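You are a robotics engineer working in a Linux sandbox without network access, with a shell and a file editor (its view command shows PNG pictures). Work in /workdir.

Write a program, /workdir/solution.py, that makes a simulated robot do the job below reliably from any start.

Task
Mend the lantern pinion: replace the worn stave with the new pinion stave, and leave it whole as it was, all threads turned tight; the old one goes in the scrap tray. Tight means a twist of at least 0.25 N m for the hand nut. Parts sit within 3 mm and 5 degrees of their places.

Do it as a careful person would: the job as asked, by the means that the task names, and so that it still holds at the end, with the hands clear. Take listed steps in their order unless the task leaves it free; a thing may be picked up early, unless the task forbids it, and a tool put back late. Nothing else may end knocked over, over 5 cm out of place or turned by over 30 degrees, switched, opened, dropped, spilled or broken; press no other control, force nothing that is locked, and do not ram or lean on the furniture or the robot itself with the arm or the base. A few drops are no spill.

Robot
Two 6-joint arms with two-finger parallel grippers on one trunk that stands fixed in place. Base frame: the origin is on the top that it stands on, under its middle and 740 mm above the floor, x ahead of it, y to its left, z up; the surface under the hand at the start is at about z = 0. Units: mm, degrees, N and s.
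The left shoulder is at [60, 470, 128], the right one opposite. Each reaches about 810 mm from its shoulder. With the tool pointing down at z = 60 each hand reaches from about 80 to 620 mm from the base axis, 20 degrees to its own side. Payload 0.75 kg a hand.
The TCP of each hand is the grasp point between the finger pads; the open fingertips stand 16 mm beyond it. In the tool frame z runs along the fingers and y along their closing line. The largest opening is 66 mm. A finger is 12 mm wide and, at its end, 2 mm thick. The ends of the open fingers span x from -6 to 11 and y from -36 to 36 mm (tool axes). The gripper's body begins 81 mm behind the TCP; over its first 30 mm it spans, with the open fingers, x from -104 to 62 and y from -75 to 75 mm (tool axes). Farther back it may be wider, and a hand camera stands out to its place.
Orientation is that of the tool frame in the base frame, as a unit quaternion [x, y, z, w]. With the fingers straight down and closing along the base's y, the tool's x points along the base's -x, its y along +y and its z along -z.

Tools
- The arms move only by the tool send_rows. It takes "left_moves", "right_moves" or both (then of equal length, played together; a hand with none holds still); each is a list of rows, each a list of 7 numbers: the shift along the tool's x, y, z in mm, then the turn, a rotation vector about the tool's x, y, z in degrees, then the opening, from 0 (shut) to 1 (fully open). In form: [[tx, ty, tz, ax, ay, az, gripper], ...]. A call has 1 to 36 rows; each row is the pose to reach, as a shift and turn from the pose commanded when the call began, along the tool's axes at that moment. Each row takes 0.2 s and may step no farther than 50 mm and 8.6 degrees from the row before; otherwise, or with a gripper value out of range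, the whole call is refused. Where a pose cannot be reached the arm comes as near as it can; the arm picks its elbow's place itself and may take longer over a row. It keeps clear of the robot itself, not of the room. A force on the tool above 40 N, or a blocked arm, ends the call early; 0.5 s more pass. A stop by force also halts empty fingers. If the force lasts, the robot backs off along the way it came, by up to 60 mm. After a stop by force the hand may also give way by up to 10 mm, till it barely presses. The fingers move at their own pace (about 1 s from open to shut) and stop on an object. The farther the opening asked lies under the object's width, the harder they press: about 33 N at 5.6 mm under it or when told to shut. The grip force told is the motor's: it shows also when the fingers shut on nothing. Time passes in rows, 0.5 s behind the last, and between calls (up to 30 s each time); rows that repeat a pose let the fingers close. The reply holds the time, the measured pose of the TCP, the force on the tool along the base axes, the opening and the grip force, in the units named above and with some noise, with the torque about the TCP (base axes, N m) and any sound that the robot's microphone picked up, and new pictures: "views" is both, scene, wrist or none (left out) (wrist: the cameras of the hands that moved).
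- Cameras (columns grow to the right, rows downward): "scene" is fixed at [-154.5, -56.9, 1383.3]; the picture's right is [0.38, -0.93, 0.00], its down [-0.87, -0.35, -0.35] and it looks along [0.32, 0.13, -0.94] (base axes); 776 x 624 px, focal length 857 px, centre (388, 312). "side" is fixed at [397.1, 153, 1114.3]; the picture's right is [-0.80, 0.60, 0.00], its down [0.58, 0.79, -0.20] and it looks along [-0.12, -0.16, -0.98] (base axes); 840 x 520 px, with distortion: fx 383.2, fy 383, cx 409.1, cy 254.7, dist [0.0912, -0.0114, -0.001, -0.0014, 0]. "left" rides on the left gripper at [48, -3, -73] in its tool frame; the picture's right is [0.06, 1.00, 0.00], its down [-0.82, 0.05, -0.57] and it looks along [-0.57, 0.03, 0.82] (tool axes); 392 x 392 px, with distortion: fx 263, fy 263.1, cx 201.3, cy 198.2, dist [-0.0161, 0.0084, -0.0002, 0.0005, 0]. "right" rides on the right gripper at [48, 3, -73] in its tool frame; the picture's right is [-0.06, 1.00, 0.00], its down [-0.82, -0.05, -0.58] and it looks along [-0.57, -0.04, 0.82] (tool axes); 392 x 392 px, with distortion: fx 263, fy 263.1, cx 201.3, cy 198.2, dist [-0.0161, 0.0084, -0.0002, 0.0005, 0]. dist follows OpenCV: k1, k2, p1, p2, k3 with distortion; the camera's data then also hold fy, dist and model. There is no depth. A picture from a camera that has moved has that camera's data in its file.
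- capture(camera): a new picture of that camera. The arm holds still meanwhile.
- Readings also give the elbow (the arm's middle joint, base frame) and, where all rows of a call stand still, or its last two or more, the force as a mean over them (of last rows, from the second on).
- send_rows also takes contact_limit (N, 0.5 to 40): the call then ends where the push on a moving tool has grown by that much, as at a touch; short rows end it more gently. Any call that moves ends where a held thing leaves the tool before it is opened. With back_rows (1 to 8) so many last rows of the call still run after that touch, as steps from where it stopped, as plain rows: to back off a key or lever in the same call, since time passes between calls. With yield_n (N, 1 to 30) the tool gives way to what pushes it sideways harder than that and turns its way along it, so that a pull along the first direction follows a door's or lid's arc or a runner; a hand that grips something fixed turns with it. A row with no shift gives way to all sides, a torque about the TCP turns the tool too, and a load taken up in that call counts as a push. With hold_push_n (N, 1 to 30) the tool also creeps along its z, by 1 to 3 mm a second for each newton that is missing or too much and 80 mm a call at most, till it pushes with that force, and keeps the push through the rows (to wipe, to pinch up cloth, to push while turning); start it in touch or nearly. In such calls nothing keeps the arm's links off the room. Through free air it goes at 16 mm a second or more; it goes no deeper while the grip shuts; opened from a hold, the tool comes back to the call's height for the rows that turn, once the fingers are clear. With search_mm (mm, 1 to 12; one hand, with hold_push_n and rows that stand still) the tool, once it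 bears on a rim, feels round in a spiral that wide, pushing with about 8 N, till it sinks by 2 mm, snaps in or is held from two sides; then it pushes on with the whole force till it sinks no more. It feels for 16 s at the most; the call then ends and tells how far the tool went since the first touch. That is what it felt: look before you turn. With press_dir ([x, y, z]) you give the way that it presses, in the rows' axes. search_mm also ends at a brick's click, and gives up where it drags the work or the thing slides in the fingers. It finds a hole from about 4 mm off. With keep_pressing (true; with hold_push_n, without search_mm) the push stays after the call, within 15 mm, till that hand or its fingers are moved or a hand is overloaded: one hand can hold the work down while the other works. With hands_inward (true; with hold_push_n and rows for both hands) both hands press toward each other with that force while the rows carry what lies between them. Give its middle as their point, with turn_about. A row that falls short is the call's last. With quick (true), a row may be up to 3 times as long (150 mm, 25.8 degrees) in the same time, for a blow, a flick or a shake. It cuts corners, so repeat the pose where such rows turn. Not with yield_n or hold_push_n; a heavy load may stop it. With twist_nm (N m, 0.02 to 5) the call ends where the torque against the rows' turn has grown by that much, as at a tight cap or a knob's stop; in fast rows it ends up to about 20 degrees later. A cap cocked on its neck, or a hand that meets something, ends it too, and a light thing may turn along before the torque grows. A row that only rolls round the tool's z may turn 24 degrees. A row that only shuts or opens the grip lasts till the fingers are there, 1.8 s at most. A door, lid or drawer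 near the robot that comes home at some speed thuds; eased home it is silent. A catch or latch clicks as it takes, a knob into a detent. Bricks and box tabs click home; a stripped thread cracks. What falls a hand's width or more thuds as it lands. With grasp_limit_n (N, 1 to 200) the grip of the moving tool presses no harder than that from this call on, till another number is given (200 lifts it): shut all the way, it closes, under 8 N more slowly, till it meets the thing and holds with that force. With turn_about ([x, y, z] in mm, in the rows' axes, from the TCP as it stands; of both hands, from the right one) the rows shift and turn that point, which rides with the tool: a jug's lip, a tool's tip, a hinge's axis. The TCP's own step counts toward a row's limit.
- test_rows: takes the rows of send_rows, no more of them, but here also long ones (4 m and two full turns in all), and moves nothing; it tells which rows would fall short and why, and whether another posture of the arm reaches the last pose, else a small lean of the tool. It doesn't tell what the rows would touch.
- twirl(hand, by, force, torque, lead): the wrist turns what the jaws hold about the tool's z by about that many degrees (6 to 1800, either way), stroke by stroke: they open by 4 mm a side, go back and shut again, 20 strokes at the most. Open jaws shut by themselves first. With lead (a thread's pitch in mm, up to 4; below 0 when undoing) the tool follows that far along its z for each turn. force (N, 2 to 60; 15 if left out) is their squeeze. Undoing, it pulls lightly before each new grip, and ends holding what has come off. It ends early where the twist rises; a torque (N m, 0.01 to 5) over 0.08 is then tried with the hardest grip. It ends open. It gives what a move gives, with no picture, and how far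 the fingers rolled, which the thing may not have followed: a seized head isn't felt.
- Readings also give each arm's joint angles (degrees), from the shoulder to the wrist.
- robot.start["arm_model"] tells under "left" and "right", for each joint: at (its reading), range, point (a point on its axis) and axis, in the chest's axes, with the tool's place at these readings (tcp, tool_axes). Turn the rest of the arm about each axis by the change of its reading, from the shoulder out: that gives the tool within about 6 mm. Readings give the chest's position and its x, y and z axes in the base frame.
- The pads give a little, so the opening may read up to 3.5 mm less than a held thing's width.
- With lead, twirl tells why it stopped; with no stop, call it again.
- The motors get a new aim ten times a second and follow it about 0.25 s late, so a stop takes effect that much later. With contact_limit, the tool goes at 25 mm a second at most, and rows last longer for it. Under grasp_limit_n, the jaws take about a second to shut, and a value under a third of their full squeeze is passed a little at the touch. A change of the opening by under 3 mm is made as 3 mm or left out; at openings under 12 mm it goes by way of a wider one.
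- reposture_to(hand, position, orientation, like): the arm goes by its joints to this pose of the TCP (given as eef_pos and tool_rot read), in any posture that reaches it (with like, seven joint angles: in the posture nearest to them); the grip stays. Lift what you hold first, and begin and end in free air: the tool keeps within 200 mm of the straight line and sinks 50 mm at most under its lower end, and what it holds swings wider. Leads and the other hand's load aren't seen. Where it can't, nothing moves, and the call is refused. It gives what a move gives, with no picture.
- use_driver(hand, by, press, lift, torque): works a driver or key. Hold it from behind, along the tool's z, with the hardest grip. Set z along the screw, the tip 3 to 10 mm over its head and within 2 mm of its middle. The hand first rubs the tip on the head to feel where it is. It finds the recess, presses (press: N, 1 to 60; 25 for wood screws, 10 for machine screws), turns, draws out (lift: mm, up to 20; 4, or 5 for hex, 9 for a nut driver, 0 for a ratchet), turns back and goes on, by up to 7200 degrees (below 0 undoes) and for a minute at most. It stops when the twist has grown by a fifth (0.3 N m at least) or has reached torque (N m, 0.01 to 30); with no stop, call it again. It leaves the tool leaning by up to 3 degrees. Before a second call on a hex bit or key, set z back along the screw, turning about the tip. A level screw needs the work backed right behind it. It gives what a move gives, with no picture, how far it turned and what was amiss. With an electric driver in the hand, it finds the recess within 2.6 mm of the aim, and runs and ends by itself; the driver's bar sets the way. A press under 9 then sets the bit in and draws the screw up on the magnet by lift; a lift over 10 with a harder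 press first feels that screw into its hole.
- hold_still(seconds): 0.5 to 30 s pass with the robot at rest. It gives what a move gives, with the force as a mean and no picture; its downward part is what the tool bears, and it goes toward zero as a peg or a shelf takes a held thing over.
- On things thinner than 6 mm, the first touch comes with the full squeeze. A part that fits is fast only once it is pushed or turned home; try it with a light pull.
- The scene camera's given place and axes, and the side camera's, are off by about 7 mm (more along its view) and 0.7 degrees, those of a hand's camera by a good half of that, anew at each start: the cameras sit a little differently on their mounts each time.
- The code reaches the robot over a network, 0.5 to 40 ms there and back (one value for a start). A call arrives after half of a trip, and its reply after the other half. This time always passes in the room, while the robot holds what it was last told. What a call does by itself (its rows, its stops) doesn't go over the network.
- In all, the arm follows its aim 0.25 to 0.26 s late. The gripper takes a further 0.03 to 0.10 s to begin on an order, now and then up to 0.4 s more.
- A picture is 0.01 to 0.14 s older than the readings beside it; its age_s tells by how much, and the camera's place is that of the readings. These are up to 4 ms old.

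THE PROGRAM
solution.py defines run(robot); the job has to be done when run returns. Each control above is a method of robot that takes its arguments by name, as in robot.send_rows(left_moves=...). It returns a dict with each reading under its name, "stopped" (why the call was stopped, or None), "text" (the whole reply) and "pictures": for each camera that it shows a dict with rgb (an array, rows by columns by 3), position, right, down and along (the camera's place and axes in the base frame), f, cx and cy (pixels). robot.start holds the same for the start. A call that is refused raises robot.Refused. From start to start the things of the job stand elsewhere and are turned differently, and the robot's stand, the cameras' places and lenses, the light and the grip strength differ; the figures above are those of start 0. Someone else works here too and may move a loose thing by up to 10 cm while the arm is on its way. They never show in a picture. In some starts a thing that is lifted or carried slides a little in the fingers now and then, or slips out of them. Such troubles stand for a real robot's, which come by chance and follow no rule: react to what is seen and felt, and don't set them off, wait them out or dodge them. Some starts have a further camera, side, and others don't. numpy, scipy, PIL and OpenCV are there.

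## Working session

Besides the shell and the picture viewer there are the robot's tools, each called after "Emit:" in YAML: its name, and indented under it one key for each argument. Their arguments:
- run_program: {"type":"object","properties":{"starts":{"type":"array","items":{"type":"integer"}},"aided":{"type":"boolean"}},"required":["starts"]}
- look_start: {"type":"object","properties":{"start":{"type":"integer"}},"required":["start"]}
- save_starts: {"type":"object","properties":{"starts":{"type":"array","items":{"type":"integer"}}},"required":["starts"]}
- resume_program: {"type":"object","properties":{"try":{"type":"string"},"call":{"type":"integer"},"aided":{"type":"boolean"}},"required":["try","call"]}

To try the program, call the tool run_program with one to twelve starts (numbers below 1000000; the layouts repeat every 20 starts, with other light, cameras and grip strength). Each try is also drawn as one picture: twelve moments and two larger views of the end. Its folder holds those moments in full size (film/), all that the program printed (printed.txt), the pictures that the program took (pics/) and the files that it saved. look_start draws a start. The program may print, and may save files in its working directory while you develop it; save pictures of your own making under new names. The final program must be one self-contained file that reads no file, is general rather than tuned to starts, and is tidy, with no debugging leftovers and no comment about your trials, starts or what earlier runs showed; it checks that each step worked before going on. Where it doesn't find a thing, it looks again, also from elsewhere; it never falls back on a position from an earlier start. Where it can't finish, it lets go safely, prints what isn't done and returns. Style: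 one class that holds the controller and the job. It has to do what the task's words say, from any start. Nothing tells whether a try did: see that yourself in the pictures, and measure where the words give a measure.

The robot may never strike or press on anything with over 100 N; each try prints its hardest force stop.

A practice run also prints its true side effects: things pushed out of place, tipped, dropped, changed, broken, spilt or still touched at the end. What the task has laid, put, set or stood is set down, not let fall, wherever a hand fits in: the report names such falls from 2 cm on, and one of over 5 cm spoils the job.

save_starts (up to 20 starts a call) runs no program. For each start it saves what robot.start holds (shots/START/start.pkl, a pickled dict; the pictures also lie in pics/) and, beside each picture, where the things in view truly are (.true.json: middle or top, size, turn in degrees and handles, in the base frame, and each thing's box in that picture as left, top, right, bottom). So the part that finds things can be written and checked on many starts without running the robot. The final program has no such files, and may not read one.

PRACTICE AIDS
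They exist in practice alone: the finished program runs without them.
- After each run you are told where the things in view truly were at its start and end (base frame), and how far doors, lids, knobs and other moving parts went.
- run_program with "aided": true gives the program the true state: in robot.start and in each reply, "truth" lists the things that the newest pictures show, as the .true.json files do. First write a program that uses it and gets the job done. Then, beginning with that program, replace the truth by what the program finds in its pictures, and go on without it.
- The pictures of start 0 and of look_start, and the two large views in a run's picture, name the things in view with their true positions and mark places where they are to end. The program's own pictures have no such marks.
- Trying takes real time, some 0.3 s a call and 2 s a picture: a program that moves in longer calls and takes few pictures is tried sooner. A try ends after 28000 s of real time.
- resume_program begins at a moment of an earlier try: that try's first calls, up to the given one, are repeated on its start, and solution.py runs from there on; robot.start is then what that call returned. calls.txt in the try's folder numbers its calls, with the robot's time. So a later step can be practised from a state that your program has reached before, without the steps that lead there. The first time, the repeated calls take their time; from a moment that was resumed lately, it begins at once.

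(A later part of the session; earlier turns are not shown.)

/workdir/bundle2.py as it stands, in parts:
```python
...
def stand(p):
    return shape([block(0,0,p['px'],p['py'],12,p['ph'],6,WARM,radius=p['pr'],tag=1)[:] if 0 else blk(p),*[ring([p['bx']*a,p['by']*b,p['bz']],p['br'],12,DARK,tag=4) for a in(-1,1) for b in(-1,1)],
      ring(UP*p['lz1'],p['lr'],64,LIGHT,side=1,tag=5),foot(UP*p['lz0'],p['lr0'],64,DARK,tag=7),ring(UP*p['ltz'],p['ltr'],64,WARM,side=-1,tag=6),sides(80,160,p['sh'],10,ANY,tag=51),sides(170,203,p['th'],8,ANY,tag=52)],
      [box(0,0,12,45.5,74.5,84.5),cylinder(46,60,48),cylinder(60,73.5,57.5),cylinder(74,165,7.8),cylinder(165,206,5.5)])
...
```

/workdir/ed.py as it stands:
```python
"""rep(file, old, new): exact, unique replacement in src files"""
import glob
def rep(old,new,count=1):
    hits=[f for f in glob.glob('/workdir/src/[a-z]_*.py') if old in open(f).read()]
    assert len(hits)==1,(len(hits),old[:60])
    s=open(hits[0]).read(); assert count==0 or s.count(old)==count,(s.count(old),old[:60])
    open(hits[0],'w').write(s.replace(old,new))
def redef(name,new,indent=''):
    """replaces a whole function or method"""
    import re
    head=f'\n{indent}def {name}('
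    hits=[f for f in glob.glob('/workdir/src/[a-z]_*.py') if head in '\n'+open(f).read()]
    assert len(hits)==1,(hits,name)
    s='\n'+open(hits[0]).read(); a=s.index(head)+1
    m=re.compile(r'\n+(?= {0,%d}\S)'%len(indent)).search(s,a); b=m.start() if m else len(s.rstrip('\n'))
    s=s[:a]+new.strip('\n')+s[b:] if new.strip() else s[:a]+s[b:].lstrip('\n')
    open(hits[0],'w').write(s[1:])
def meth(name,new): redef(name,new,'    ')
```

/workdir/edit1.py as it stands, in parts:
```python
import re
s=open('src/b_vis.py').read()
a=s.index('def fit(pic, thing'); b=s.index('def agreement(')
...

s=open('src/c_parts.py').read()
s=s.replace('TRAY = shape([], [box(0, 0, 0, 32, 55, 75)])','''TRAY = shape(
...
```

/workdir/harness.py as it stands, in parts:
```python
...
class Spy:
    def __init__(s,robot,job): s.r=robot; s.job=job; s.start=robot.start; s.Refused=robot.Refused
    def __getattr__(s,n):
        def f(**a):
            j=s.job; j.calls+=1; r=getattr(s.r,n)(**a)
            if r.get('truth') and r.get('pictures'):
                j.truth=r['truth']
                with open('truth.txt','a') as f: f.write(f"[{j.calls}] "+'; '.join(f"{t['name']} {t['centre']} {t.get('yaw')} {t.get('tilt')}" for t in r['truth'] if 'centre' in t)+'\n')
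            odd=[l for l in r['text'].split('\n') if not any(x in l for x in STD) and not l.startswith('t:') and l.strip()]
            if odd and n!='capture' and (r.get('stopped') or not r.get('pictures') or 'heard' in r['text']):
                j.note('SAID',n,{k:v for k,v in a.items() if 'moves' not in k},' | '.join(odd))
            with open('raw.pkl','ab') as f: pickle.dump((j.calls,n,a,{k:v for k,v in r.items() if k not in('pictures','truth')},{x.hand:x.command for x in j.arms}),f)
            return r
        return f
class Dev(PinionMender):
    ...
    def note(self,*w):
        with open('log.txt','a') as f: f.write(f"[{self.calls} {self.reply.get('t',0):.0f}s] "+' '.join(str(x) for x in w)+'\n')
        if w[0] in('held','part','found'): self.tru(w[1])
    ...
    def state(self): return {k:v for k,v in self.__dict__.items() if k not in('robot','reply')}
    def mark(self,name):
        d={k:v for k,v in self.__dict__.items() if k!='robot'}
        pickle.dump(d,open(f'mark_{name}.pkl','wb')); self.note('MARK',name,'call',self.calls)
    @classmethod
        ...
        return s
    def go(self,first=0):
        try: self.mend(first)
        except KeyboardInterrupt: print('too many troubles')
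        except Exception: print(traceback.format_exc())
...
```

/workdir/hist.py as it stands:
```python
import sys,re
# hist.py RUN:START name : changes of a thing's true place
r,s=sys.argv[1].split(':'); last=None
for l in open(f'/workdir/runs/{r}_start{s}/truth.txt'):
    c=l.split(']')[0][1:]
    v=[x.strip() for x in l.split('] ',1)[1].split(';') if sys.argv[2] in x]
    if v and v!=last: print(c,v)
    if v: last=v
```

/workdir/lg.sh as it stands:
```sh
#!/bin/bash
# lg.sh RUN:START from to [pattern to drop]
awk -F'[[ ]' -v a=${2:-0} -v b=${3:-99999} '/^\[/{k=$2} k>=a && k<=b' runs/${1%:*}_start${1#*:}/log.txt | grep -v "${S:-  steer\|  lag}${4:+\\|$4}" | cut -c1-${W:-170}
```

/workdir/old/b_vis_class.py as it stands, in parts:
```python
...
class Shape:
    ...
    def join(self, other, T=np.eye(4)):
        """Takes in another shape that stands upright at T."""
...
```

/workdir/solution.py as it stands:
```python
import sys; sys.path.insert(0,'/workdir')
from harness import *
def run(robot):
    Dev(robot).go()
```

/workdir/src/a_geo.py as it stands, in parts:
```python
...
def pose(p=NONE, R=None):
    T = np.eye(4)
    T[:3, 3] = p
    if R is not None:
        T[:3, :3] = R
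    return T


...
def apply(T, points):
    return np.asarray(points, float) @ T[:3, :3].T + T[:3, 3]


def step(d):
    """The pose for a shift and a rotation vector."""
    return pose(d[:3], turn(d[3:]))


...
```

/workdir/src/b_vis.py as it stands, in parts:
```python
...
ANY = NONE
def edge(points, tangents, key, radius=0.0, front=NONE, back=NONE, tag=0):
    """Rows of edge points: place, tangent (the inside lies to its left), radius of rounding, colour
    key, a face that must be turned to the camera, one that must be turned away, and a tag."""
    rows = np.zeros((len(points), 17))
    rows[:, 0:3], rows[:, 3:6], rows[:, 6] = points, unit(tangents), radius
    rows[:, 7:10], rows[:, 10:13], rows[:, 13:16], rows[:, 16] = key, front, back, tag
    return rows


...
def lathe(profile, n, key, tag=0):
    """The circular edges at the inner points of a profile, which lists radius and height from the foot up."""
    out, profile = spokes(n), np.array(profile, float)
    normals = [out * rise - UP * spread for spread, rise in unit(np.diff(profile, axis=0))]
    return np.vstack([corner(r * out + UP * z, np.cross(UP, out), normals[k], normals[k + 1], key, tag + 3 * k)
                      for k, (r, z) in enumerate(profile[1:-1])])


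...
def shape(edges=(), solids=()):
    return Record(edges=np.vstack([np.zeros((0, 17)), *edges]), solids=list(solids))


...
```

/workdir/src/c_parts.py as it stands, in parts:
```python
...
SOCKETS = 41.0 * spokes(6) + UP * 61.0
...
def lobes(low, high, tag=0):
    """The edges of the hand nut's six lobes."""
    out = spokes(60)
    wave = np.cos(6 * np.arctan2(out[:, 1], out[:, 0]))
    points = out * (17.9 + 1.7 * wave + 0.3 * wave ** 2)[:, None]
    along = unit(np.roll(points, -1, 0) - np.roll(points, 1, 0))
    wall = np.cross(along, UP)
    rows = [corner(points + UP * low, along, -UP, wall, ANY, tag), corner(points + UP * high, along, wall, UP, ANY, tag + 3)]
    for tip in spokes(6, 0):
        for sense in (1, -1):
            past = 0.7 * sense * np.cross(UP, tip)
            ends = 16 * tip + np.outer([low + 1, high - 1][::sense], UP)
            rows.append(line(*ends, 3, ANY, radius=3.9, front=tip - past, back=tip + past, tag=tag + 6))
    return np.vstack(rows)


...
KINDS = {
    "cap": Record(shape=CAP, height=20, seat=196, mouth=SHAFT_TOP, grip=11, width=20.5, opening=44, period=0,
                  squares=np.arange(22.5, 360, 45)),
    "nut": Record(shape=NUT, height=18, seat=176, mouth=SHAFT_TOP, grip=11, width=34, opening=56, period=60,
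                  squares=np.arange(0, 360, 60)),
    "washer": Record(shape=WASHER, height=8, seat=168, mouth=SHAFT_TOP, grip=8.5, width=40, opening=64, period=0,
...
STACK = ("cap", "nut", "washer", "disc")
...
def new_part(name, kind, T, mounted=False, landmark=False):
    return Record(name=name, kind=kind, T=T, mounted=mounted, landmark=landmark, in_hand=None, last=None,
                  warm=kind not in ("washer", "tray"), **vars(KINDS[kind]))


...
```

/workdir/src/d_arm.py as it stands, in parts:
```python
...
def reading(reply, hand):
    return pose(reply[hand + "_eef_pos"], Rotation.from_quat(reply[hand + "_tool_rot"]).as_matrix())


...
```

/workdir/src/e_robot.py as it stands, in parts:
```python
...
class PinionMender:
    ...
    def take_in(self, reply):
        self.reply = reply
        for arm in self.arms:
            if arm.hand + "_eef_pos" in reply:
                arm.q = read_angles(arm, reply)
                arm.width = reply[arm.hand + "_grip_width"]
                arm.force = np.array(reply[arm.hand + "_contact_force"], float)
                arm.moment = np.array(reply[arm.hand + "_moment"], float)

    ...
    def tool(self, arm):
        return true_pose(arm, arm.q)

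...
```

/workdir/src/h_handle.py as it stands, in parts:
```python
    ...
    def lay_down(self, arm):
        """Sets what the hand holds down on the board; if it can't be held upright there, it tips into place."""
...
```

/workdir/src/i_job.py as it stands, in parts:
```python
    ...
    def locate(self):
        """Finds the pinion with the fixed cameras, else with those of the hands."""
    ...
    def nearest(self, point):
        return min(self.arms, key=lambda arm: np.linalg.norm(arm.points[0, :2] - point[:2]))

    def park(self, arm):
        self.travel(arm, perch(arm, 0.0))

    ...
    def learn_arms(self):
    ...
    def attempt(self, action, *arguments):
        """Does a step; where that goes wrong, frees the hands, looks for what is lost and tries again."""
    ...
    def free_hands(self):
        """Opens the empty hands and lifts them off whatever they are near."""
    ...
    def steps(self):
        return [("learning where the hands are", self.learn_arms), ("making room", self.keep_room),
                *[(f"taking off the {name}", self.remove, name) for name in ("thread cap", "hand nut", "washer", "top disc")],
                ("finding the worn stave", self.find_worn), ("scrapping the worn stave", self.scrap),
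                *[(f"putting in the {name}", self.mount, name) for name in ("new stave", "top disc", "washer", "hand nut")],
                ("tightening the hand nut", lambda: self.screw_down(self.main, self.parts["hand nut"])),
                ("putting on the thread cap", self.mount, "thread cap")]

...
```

```bash
cd /workdir && python3 - <<'E'
import re
for f in ('src/b_vis.py','src/c_parts.py'):
    s=open(f).read()
    s=re.sub(r', tag=(tag( \+ \d)?|\d+)','',s)
    s=s.replace(', key, tag + 3 * k)',', key)').replace(', ANY, tag + 3)',', ANY)').replace(', ANY, tag)',', ANY)')
    s=s.replace('np.zeros((len(points), 17))','np.zeros((len(points), 16))').replace('np.zeros((0, 17))','np.zeros((0, 16))')
    s=s.replace('rows[:, 7:10], rows[:, 10:13], rows[:, 13:16], rows[:, 16] = key, front, back, tag','rows[:, 7:10], rows[:, 10:13], rows[:, 13:16] = key, front, back')
    s=s.replace('key, a face that must be turned to the camera, one that must be turned away, and a tag."""','key, a face that must be turned to the camera and one that must be turned away."""')
    s=''.join(l for l in s.splitlines(True) if '# DEV' not in l)
    open(f,'w').write(s)
E
grep -n "tag" src/*.py; python3 - <<'E'
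from ed import *
meth('mend','''
    def mend(self):
        steps = self.steps()
        try:
            while steps:
                self.attempt(*steps[0][1:])
                steps.pop(0)
                self.mark(len(steps))  # DEV
            print("The pinion is mended.")
        except Exception as trouble:
            self.failed()  # DEV
            print(f"Stopped, as {trouble}. Not done: {'; '.join(step[0] for step in steps)}.")
        for arm in self.arms * bool(self.parts):
            self.retire(arm)

    def retire(self, arm):
        """Sets down whatever a hand still holds and takes the hand clear of the work."""
        for _ in range(3):
            try:
                self.free_hands()
                if arm.held:
                    self.lay_down(arm)
                return self.park(arm)
            except Exception as trouble:
                self.failed()  # DEV
                print(f"The {arm.hand} hand isn't clear yet, as {trouble}.")
''')
rep('''        return [("learning where the hands are", self.learn_arms), ("making room", self.keep_room),''','''        return [("finding the pinion", self.begin), ("making room", self.keep_room),''')
meth('furnish','''
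    def begin(self):
        """Finds the pinion, and learns from it where the hands truly are. The rest is still to be looked for."""
        self.stand = self.board = self.locate()
        self.main = self.nearest(self.stand[:3, 3])
        for name, kind in zip(("thread cap", "hand nut", "washer", "top disc"), STACK):
            self.parts[name] = new_part(name, kind, self.stand @ pose(UP * KINDS[kind].seat), True, kind == "disc")
        for k, socket in enumerate(SOCKETS):
            self.parts[f"stave {k + 1}"] = new_part(f"stave {k + 1}", "stave", self.stand @ pose(socket), True, True)
        self.learn_arms()
        for name, kind, end in (("new stave", "stave", -1), ("scrap tray", "tray", 1)):
            self.parts[name] = new_part(name, kind, None)
            self.parts[name].last = apply(self.stand, [0, 250 * end, 0])
''')
rep('''        for arm in self.arms:
            if not arm.held:
                if arm.opening == 0:''','''        for arm in self.arms:
            if self.parts and not arm.held:
                if arm.opening == 0:''')
E
cat > build.py <<'E'
"""builds the self-contained file"""
import glob,sys
s='\n\n'.join(open(f).read().strip('\n')+'\n' for f in sorted(glob.glob('/workdir/src/[a-z]_*.py')))
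lines=[l for l in s.split('\n') if '# DEV' not in l]
s='\n'.join(lines)
import re
s=re.sub(r'\n{3,}(    \S)',r'\n\n\1',s)      # one blank line inside the class
s=re.sub(r'\n{4,}','\n\n\n',s)
open(sys.argv[1] if len(sys.argv)>1 else '/workdir/solution.py','w').write(s)
compile(s,'x','exec'); print(len(s.split('\n')),'lines; longest',max(map(len,s.split('\n'))))
E
python3 build.py /tmp/final.py; python3 -m pyflakes /tmp/final.py 2>&1 | head; grep -n "note\|keep(\|mark(\|about" /tmp/final.py | head -20
```

```text
1894 lines; longest 144
python3.13: No module named pyflakes
487:    """Poses for all combinations of shifts along x, y, z and turns about them, in degrees."""
507:# ---------------------------------------------------------------- the things (each about its own foot)
679:    """For each way in which a part can lie on a level surface, its poses about a point in all turns that differ."""
989:        """With a hand that is held fast, pulls straight up with about this force, or pushes if it is below 0."""
996:        """Turns the tool about its own axis; tells why it was stopped, if it was."""
1004:        """Leads the joints through these postures, the tool at about pace mm for each row."""
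1021:        """Takes the hand through free air to about this true pose."""
1031:        """Moves the command on by a shift, and a turn about the tip, that are given in true axes."""
1160:        """Sharpens the pose of a part that should rest about where it is thought to, or higher by one of
1559:        """The torque with which the hand turns about its own axis, in N m."""
```

```bash
cd /workdir && grep -H "TROUBLE" runs/*/log.txt | cut -c1-150 | tail -50; grep -H -i "slid\|slip\|leaves\|left the" runs/02[3-6]*/log.txt | cut -c1-260 | tail -20
```

```text
runs/020_start10/log.txt:[388 485s] TROUBLE the left hand finds no free way
runs/020_start10/log.txt:[421 536s] TROUBLE the worn stave isn't in the tray
runs/020_start10/log.txt:[423 539s] TROUBLE the left hand finds no room
runs/020_start10/log.txt:[425 543s] TROUBLE the left hand finds no room
runs/020_start10/log.txt:[427 547s] TROUBLE the left hand finds no room
runs/020_start13/log.txt:[522 642s] TROUBLE the left hand finds no room
runs/020_start13/log.txt:[522 642s] TROUBLE the left hand finds no room
runs/020_start13/log.txt:[522 642s] TROUBLE the left hand finds no room
runs/020_start13/log.txt:[522 642s] TROUBLE the left hand finds no room
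runs/020_start13/log.txt:[522 642s] TROUBLE the left hand finds no room
runs/020_start19/log.txt:[206 314s] TROUBLE the hand nut has left the fingers
runs/020_start19/log.txt:[497 652s] TROUBLE the left hand finds no room
runs/020_start19/log.txt:[497 652s] TROUBLE the left hand finds no room
runs/020_start19/log.txt:[497 652s] TROUBLE the left hand finds no room
runs/020_start19/log.txt:[497 652s] TROUBLE the left hand finds no room
runs/020_start19/log.txt:[497 652s] TROUBLE the left hand finds no room
runs/021_start28/log.txt:[49 85s] TROUBLE the thread cap doesn't come up
runs/021_start28/log.txt:[87 117s] TROUBLE the thread cap doesn't come up
runs/021_start29/log.txt:[52 86s] TROUBLE the thread cap doesn't come up
runs/021_start29/log.txt:[79 108s] TROUBLE the thread cap doesn't come up
runs/021_start29/log.txt:[105 130s] TROUBLE the thread cap doesn't come up
runs/021_start29/log.txt:[135 155s] TROUBLE the thread cap doesn't come up
runs/021_start29/log.txt:[160 176s] TROUBLE the thread cap doesn't come up
runs/021_start29/log.txt:[187 198s] TROUBLE the thread cap doesn't come up
runs/021_start30/log.txt:[52 90s] TROUBLE the thread cap doesn't come up
runs/021_start33/log.txt:[219 322s] TROUBLE the hand nut has left the fingers
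runs/021_start39/log.txt:[200 288s] TROUBLE the hand nut has left the fingers
runs/026_start28/log.txt:[362 476s] TROUBLE something is in the way of the top disc
runs/026_start28/log.txt:[427 684s] TROUBLE the washer is nowhere to be seen
runs/026_start28/log.txt:[482 864s] TROUBLE the washer is nowhere to be seen
runs/026_start28/log.txt:[529 1005s] TROUBLE the washer is nowhere to be seen
runs/026_start28/log.txt:[579 1177s] TROUBLE the washer is nowhere to be seen
runs/026_start28/log.txt:[626 1353s] TROUBLE the washer is nowhere to be seen
runs/026_start29/log.txt:[368 483s] TROUBLE the worn stave isn't where it was
runs/026_start39/log.txt:[248 363s] TROUBLE the washer has left the fingers
runs/026_start39/log.txt:[248 351s] SAID send_rows {'views': 'none'} stopped in row 30 (left hand): the held thing left the tool; the commanded pose is now the measured one
runs/026_start39/log.txt:[248 363s] TROUBLE the washer has left the fingers
```

```bash
cd /workdir && ./lg.sh 026:39 225 300 "look\|spy" | cut -c1-200; python3 hist.py 026:39 "thick washer"; ./lg.sh 021:33 190 225 "look\|spy"; ./lg.sh 021:39 180 205 "look\|spy"
```

```text
[228 337s] part washer 66 75 [ 0.1 -0.1 -0.2] [-0.1  0.  -0. ] [284.3   5.4 167.9]
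      true [290.0, 10.0, 172.0] yaw -90.0 tilt 0
[247 351s] held washer (66, 72) (67, 72) False [ 0.1 -0.2 -0.1] [ 0.2  0.1 -0. ] at [283.8   5.4 218.7] 0.9 -0.1
      true [289.0, 11.0, 223.0] yaw -90.0 tilt 1
[247 351s] chosen left [372. 295.  32.] yaw -29 lean 14 cost room ease [-1.9 12.  25.6]
[247 351s] route left [372. 295.  64.] [0 2 1] [0. 0.] [20. 40.] 35
[248 351s] SAID send_rows {'views': 'none'} stopped in row 30 (left hand): the held thing left the tool; the commanded pose is now the measured one
[248 363s] TROUBLE the washer has left the fingers
[248 363s] MARK t1 call 248
[260 373s] chosen left [298. 333. 239.] yaw -29 lean 0 cost room ease [ 0.  25.  32.3]
[260 373s] route left [298. 333. 239.] [0 1] [0.] [40. 40.] 1
[262 377s] chosen left [311. 365. 103.] yaw -49 lean 30 cost room ease [ 3.  25.  28.2]
[262 377s] route left [311. 365. 103.] [0 1] [0.] [40. 40.] 1
[264 382s] found washer False [  0.    0.    1.  370.2 296.8  13.5]
      true [376.0, 300.0, 16.0] yaw -54.0 tilt 0
[264 382s] MARK 5 call 264
[264 382s] chosen left [284.   5. 170.] yaw -68 lean 14 cost room ease [ 0.2  8.  33.5]
[264 382s] route left [284.   5. 215.] [ 0 23  1] [0. 0.] [40. 27.] 7
[266 389s] part top disc 176 189 [-0. -0.  0.] [0.1 0.  0.1] [284.1   5.4 134. ]
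      true [290.0, 10.0, 151.0] yaw -90.0 tilt 0
[271 393s] part top disc 171 193 [ 0.   0.1 -0. ] [ 0.1  0.  -0. ] [284.2   5.5 134. ]
      true [290.0, 10.0, 151.0] yaw -90.0 tilt 0
2 ['thick washer [290.0, 10.0, 172.0] -90.0 0']
247 ['thick washer [289.0, 11.0, 223.0] -90.0 1']
262 ['thick washer [376.0, 300.0, 16.0] -54.0 0']
690 ['thick washer [380.0, 299.0, 42.0] -43.0 1']
692 ['thick washer [380.0, 298.0, 44.0] -43.0 1']
694 ['thick washer [292.0, 10.0, 233.0] -84.0 1']
700 ['thick washer [291.0, 10.0, 215.0] -84.0 0']
701 ['thick washer [291.0, 10.0, 216.0] -84.0 0']
752 ['thick washer [289.0, 11.0, 172.0] -85.0 0']
840 ['thick washer [289.0, 10.0, 172.0] -85.0 0']
868 ['thick washer [289.0, 11.0, 172.0] -85.0 0']
[190 293s] part hand nut 75 102 [ 0.1 -0.3  1.1] [0.1 0.  0.6] [282.5  59.8 188.1]
      true [289.0, 61.0, 195.0] yaw 98.0 tilt 0
[196 298s] part hand nut 69 102 [-0.2 -0.1 -0.9] [-0.1 -0.  -0.1] [282.6  59.4 187.2]
      true [289.0, 61.0, 195.0] yaw 98.0 tilt 0
[218 315s] held hand nut (56, 74) (62, 76) False [ 0.3 -0.5  0. ] [-1.1 -0.9 -0.6] at [281.6  61.3 221. ] 1.3 157.2
      true [288.0, 63.0, 229.0] yaw 98.0 tilt 1
[218 315s] chosen left [445. 107.  32.] yaw -43 lean 15 cost room ease [-1.2 12.  32.3]
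[218 315s] route left [445. 107.  64.] [ 0  5 22  1] [0. 0. 0.] [15. 14.] 32
[219 315s] SAID send_rows {'views': 'none'} heard: thud | stopped in row 5 (left hand): the held thing left the tool; the commanded pose is now the measured one
[219 322s] TROUBLE the hand nut has left the fingers
[219 322s] MARK t1 call 219
[184 276s] part hand nut 67 100 [ 0.1 -0.5 -0.6] [-0.1  0.2 -0.3] [283.7   5.8 186.9]
      true [290.0, 11.0, 195.0] yaw 155.0 tilt 0
[200 288s] SAID send_rows {'views': 'none'} stopped in row 1 (left hand): the held thing left the tool; the commanded pose is now the measured one
[200 288s] TROUBLE the hand nut has left the fingers
[200 288s] MARK t1 call 200
```

```bash
cd /workdir && python3 - <<'E'
s=open('harness.py').read()
s=s.replace('''    def go(self,first=0):
        try: self.mend(first)
''','''    first=0
    def steps(self): return super().steps()[self.first:]
    def failed(self): print(traceback.format_exc()[-900:])
    def go(self,first=0):
        self.first=first
        try: self.mend()
''')
s=s.replace('''    def mark(self,name):
        d=''','''    def mark(self,name):
        if isinstance(name,int): name=len(super().steps())-name
        d=''')
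open('harness.py','w').write(s)
E
python3 build.py && head -c 600 solution.py
```

```text
1894 lines; longest 144
from types import SimpleNamespace as Record

import cv2
import numpy as np
from scipy.sparse.csgraph import dijkstra
from scipy.spatial.transform import Rotation

cv2.setNumThreads(1)

UP = np.array([0.0, 0.0, 1.0])
NONE = np.zeros(3)
Trouble = RuntimeError


# ---------------------------------------------------------------- poses (4 x 4, mm)

def unit(v):
    v = np.asarray(v, float)
    return v / (np.linalg.norm(v, axis=-1, keepdims=True) + 1e-12)


def skew(v):
    return np.array([[0, -v[2], v[1]], [v[2], 0, -v[0]], [-v[1], v[0], 0.0]])


def turn(rotvec):
    return cv2.Rodrigues(np.asar
```

Emit:
run_program:
  starts: [48,42,53,46]
  aided: false

```text
start 48: the program ran to its end; ended at 1140 s after 1000 calls; force stops 0; side effects: none; picture: runs/027_start48/film.png
truly, at the start (base frame, mm): pinion stave middle [300.0, -245.0, 55.0], turned -90.0 degrees; pinion stave middle [290.0, -81.0, 104.0], turned -90.0 degrees; pinion stave middle [326.0, -61.0, 104.0], turned -90.0 degrees; pinion stave middle [326.0, -20.0, 104.0], turned -90.0 degrees; pinion stave middle [290.0, 1.0, 104.0], turned -90.0 degrees; pinion stave middle [254.0, -20.0, 104.0], turned -90.0 degrees; top disc middle [290.0, -40.0, 151.0], turned -90.0 degrees; thick washer middle [290.0, -40.0, 172.0], turned -90.0 degrees; hand nut middle [290.0, -40.0, 185.0], turned -90.0 degrees; thread cap middle [290.0, -40.0, 206.0], turned -90.0 degrees; worn stave middle [254.0, -61.0, 104.0], turned -90.0 degrees; scrap tray top [260.0, 230.0, 16.0], turned -90.0 degrees; scrap tray middle [260.0, 230.0, 28.0], turned -90.0 degrees
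truly, at the end (base frame, mm): pinion stave middle [254.0, -63.0, 104.0], turned -74.0 degrees; pinion stave middle [289.0, -83.0, 104.0], turned -90.0 degrees; pinion stave middle [325.0, -62.0, 104.0], turned -89.0 degrees; pinion stave middle [324.0, -21.0, 104.0], turned -90.0 degrees; pinion stave middle [288.0, -1.0, 104.0], turned -90.0 degrees; pinion stave middle [253.0, -22.0, 104.0], turned -89.0 degrees; top disc middle [289.0, -42.0, 151.0], turned -89.0 degrees; thick washer middle [289.0, -43.0, 172.0], turned -90.0 degrees; hand nut middle [289.0, -42.0, 185.0], turned 162.0 degrees; thread cap middle [289.0, -42.0, 206.0], turned -99.0 degrees; worn stave middle [265.0, 231.0, 25.0], turned 180.0 degrees; scrap tray top [260.0, 230.0, 16.0], turned -90.0 degrees; scrap tray middle [260.0, 230.0, 28.0], turned -90.0 degrees; pinion leaflet middle [642.0, 242.0, 133.0], turned -88.0 degrees
Trouble: the top disc isn't where it was.
The pinion is mended.

start 42: the program ran to its end; ended at 1134 s after 972 calls; force stops 0; side effects: none; picture: runs/027_start42/film.png
truly, at the start (base frame, mm): pinion stave middle [300.0, -245.0, 55.0], turned -90.0 degrees; pinion stave middle [290.0, -81.0, 104.0], turned -90.0 degrees; pinion stave middle [326.0, -61.0, 104.0], turned -90.0 degrees; pinion stave middle [326.0, -20.0, 104.0], turned -90.0 degrees; pinion stave middle [290.0, 1.0, 104.0], turned -90.0 degrees; pinion stave middle [254.0, -20.0, 104.0], turned -90.0 degrees; top disc middle [290.0, -40.0, 151.0], turned -90.0 degrees; thick washer middle [290.0, -40.0, 172.0], turned -90.0 degrees; hand nut middle [290.0, -40.0, 185.0], turned -90.0 degrees; thread cap middle [290.0, -40.0, 206.0], turned -90.0 degrees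; worn stave middle [254.0, -61.0, 104.0], turned -90.0 degrees; scrap tray top [260.0, 230.0, 16.0], turned -90.0 degrees; scrap tray middle [260.0, 230.0, 28.0], turned -90.0 degrees
truly, at the end (base frame, mm): pinion stave middle [254.0, -60.0, 104.0], turned -73.0 degrees; pinion stave middle [290.0, -81.0, 104.0], turned -90.0 degrees; pinion stave middle [325.0, -60.0, 104.0], turned -90.0 degrees; pinion stave middle [325.0, -19.0, 104.0], turned -90.0 degrees; pinion stave middle [290.0, 1.0, 104.0], turned -90.0 degrees; pinion stave middle [254.0, -19.0, 104.0], turned -90.0 degrees; top disc middle [290.0, -39.0, 151.0], turned -90.0 degrees; thick washer middle [289.0, -41.0, 172.0], turned -90.0 degrees; hand nut middle [290.0, -40.0, 185.0], turned 156.0 degrees; thread cap middle [290.0, -40.0, 206.0], turned -99.0 degrees; worn stave middle [259.0, 230.0, 25.0], turned 178.0 degrees; scrap tray top [260.0, 230.0, 16.0], turned -90.0 degrees; scrap tray middle [260.0, 230.0, 28.0], turned -90.0 degrees
truly, parts that move: yellow gift box front wall turns from 90 (shut) to 0 (open) degrees: -0 at the start, -0 to -0 on the way, -0 at the end
The pinion is mended.

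start 53: the program ran to its end; ended at 1205 s after 1059 calls; force stops 0; side effects: none; picture: runs/027_start53/film.png
truly, at the start (base frame, mm): pinion stave middle [300.0, -145.0, 55.0], turned -90.0 degrees; pinion stave middle [290.0, 19.0, 104.0], turned -90.0 degrees; pinion stave middle [326.0, 39.0, 104.0], turned -90.0 degrees; pinion stave middle [326.0, 80.0, 104.0], turned -90.0 degrees; pinion stave middle [290.0, 101.0, 104.0], turned -90.0 degrees; pinion stave middle [254.0, 80.0, 104.0], turned -90.0 degrees; top disc middle [290.0, 60.0, 151.0], turned -90.0 degrees; thick washer middle [290.0, 60.0, 172.0], turned -90.0 degrees; hand nut middle [290.0, 60.0, 185.0], turned -90.0 degrees; thread cap middle [290.0, 60.0, 206.0], turned -90.0 degrees; worn stave middle [254.0, 39.0, 104.0], turned -90.0 degrees; scrap tray top [260.0, 330.0, 16.0], turned -90.0 degrees; pinion stand middle [290.0, 60.0, 109.0], turned -90.0 degrees; pinion repair board middle [345.0, 60.0, 12.0], turned -90.0 degrees; scrap tray middle [260.0, 330.0, 28.0], turned -90.0 degrees
truly, at the end (base frame, mm): pinion stave middle [255.0, 39.0, 104.0], turned -76.0 degrees; pinion stave middle [290.0, 18.0, 104.0], turned -90.0 degrees; pinion stave middle [326.0, 39.0, 104.0], turned -90.0 degrees; pinion stave middle [326.0, 80.0, 104.0], turned -90.0 degrees; pinion stave middle [290.0, 100.0, 104.0], turned -90.0 degrees; pinion stave middle [255.0, 79.0, 104.0], turned -90.0 degrees; top disc middle [290.0, 59.0, 151.0], turned -89.0 degrees; thick washer middle [290.0, 59.0, 172.0], turned -79.0 degrees; hand nut middle [290.0, 59.0, 185.0], turned 147.0 degrees; thread cap middle [290.0, 59.0, 206.0], turned -80.0 degrees; worn stave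 middle [262.0, 328.0, 25.0], turned 180.0 degrees; scrap tray top [260.0, 330.0, 16.0], turned -90.0 degrees; scrap tray middle [260.0, 330.0, 28.0], turned -90.0 degrees; pinion leaflet middle [635.0, 332.0, 133.0], turned -90.0 degrees
The pinion is mended.

start 46: the program ran to its end; ended at 1142 s after 999 calls; force stops 0; side effects: none; picture: runs/027_start46/film.png
truly, at the start (base frame, mm): pinion stave middle [300.0, -245.0, 55.0], turned -90.0 degrees; pinion stave middle [290.0, -81.0, 104.0], turned -90.0 degrees; pinion stave middle [326.0, -61.0, 104.0], turned -90.0 degrees; pinion stave middle [326.0, -20.0, 104.0], turned -90.0 degrees; pinion stave middle [290.0, 1.0, 104.0], turned -90.0 degrees; pinion stave middle [254.0, -20.0, 104.0], turned -90.0 degrees; top disc middle [290.0, -40.0, 151.0], turned -90.0 degrees; thick washer middle [290.0, -40.0, 172.0], turned -90.0 degrees; hand nut middle [290.0, -40.0, 185.0], turned -90.0 degrees; thread cap middle [290.0, -40.0, 206.0], turned -90.0 degrees; worn stave middle [254.0, -61.0, 104.0], turned -90.0 degrees; scrap tray top [260.0, 230.0, 16.0], turned -90.0 degrees; scrap tray middle [260.0, 230.0, 28.0], turned -90.0 degrees
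truly, at the end (base frame, mm): pinion stave middle [255.0, -61.0, 104.0], turned -73.0 degrees; pinion stave middle [290.0, -81.0, 104.0], turned -90.0 degrees; pinion stave middle [325.0, -61.0, 104.0], turned -89.0 degrees; pinion stave middle [325.0, -20.0, 104.0], turned -89.0 degrees; pinion stave middle [290.0, 1.0, 104.0], turned -90.0 degrees; pinion stave middle [254.0, -20.0, 104.0], turned -90.0 degrees; top disc middle [290.0, -40.0, 151.0], turned -90.0 degrees; thick washer middle [290.0, -41.0, 172.0], turned -90.0 degrees; hand nut middle [290.0, -41.0, 185.0], turned 145.0 degrees; thread cap middle [290.0, -41.0, 206.0], turned -100.0 degrees; worn stave middle [261.0, 231.0, 25.0], turned 180.0 degrees; scrap tray top [260.0, 230.0, 16.0], turned -90.0 degrees; scrap tray middle [260.0, 230.0, 28.0], turned -90.0 degrees
The pinion is mended.
```

```bash
cd /workdir && cp solution.py old/solution_027.py && ls runs/027_start48 runs/027_start48/film && ls runs/027_start48/pics | wc -l && du -sh runs && df -h /workdir | tail -1
```

```text
runs/027_start48:
calls.txt
film
film.png
pics
printed.txt
solution.py

runs/027_start48/film:
00_0s.png
01_49s.png
02_90s.png
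03_140s.png
04_198s.png
05_286s.png
06_353s.png
07_482s.png
08_691s.png
09_851s.png
10_995s.png
11_1140s.png
278
4.6G	runs
/dev/vda        252G  6.1G   76G   8% /
```

View /workdir/runs/027_start48/film.png

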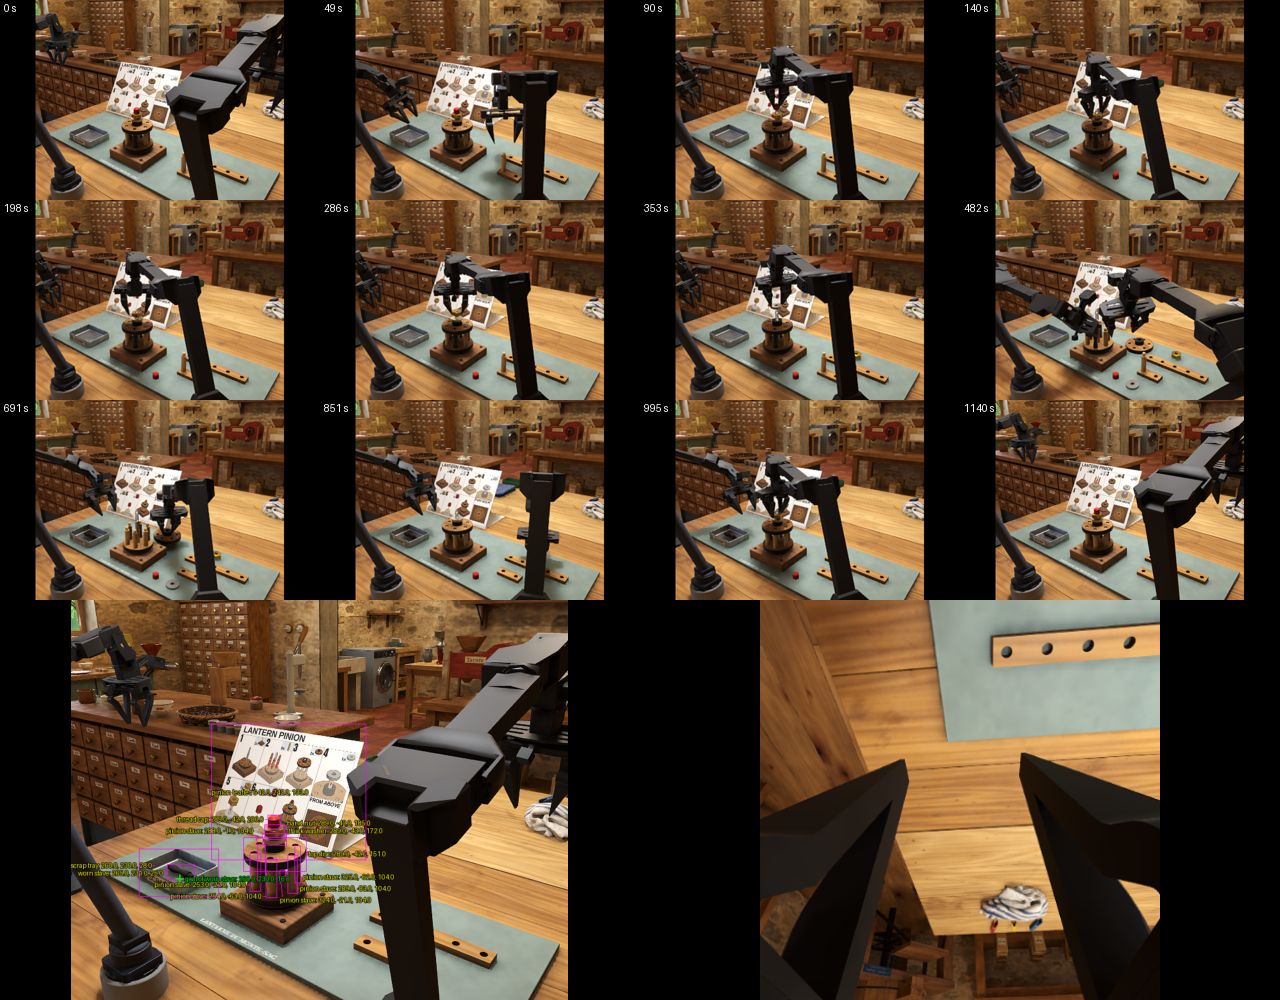

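```bash
cd /workdir && python3 - <<'E'
s=open('harness.py').read()
s=s.replace('''            j=s.job; j.calls+=1; r=getattr(s.r,n)(**a)
''','''            j=s.job; j.calls+=1; r=s.slip(n,a) or getattr(s.r,n)(**a)
''')
s=s.replace('''    def __getattr__(s,n):
        def f(**a):''','''    def slip(s,n,a):
        """dev only: lets a carried part fall, to practise the recovery"""
        j=s.job; arm=next((x for x in j.arms if x.held and x.hand+'_moves' in a),None) if n=='send_rows' and j.drops else None
        if not arm or arm.opening!=0: return None
        rows=a[arm.hand+'_moves']; key=(arm.held.name,'on' if j.doing.startswith('putting') else 'off')
        if key not in j.drops or np.abs(np.array(rows)[:,:6]).max()<0.5: return None
        j.drops[key]-=len(rows)
        if j.drops[key]>0: return None
        k=max(1,len(rows)+j.drops.pop(key)); wide=min(1,(arm.width+9)/66)
        new=[list(r) for r in rows[:min(k+2,32)]]
        for r in new[k-1:]: r[6]=wide
        new+=[new[-1][:6]+[wide]]*2+[new[-1][:6]+[0.0]]
        r=s.r.send_rows(**{arm.hand+'_moves':new},views='none'); j.calls+=1
        cmd=arm.command@step(np.r_[new[-1][:3],np.radians(new[-1][3:6])]); d=gap(cmd,reading(r,arm.hand))
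        r=s.r.send_rows(**{arm.hand+'_moves':[[*map(float,d[:3]),*map(float,np.degrees(d[3:])),0.0]]*2},views='none')
        j.note('INJECTED',key,'at',(j.tool(arm)@arm.held.in_hand)[:3,3].round(),'->',r[arm.hand+'_eef_pos'],r[arm.hand+'_grip_width']); print('  injected',key)
        r['stopped']='the held thing left the tool'; return r
    def __getattr__(s,n):
        def f(**a):''')
s=s.replace('''    first=0
''','''    first=0; drops={}; doing=''
    def attempt(self,action,*args):
        self.doing=next((x[0] for x in super().steps() if x[1]==action and x[2:]==args),'')
        return super().attempt(action,*args)
''')
open('harness.py','w').write(s)
E
cp dev_solution.py solution.py; cat solution.py
```

```text
import sys; sys.path.insert(0,'/workdir')
from harness import *
def run(robot):
    Dev(robot).go()
```

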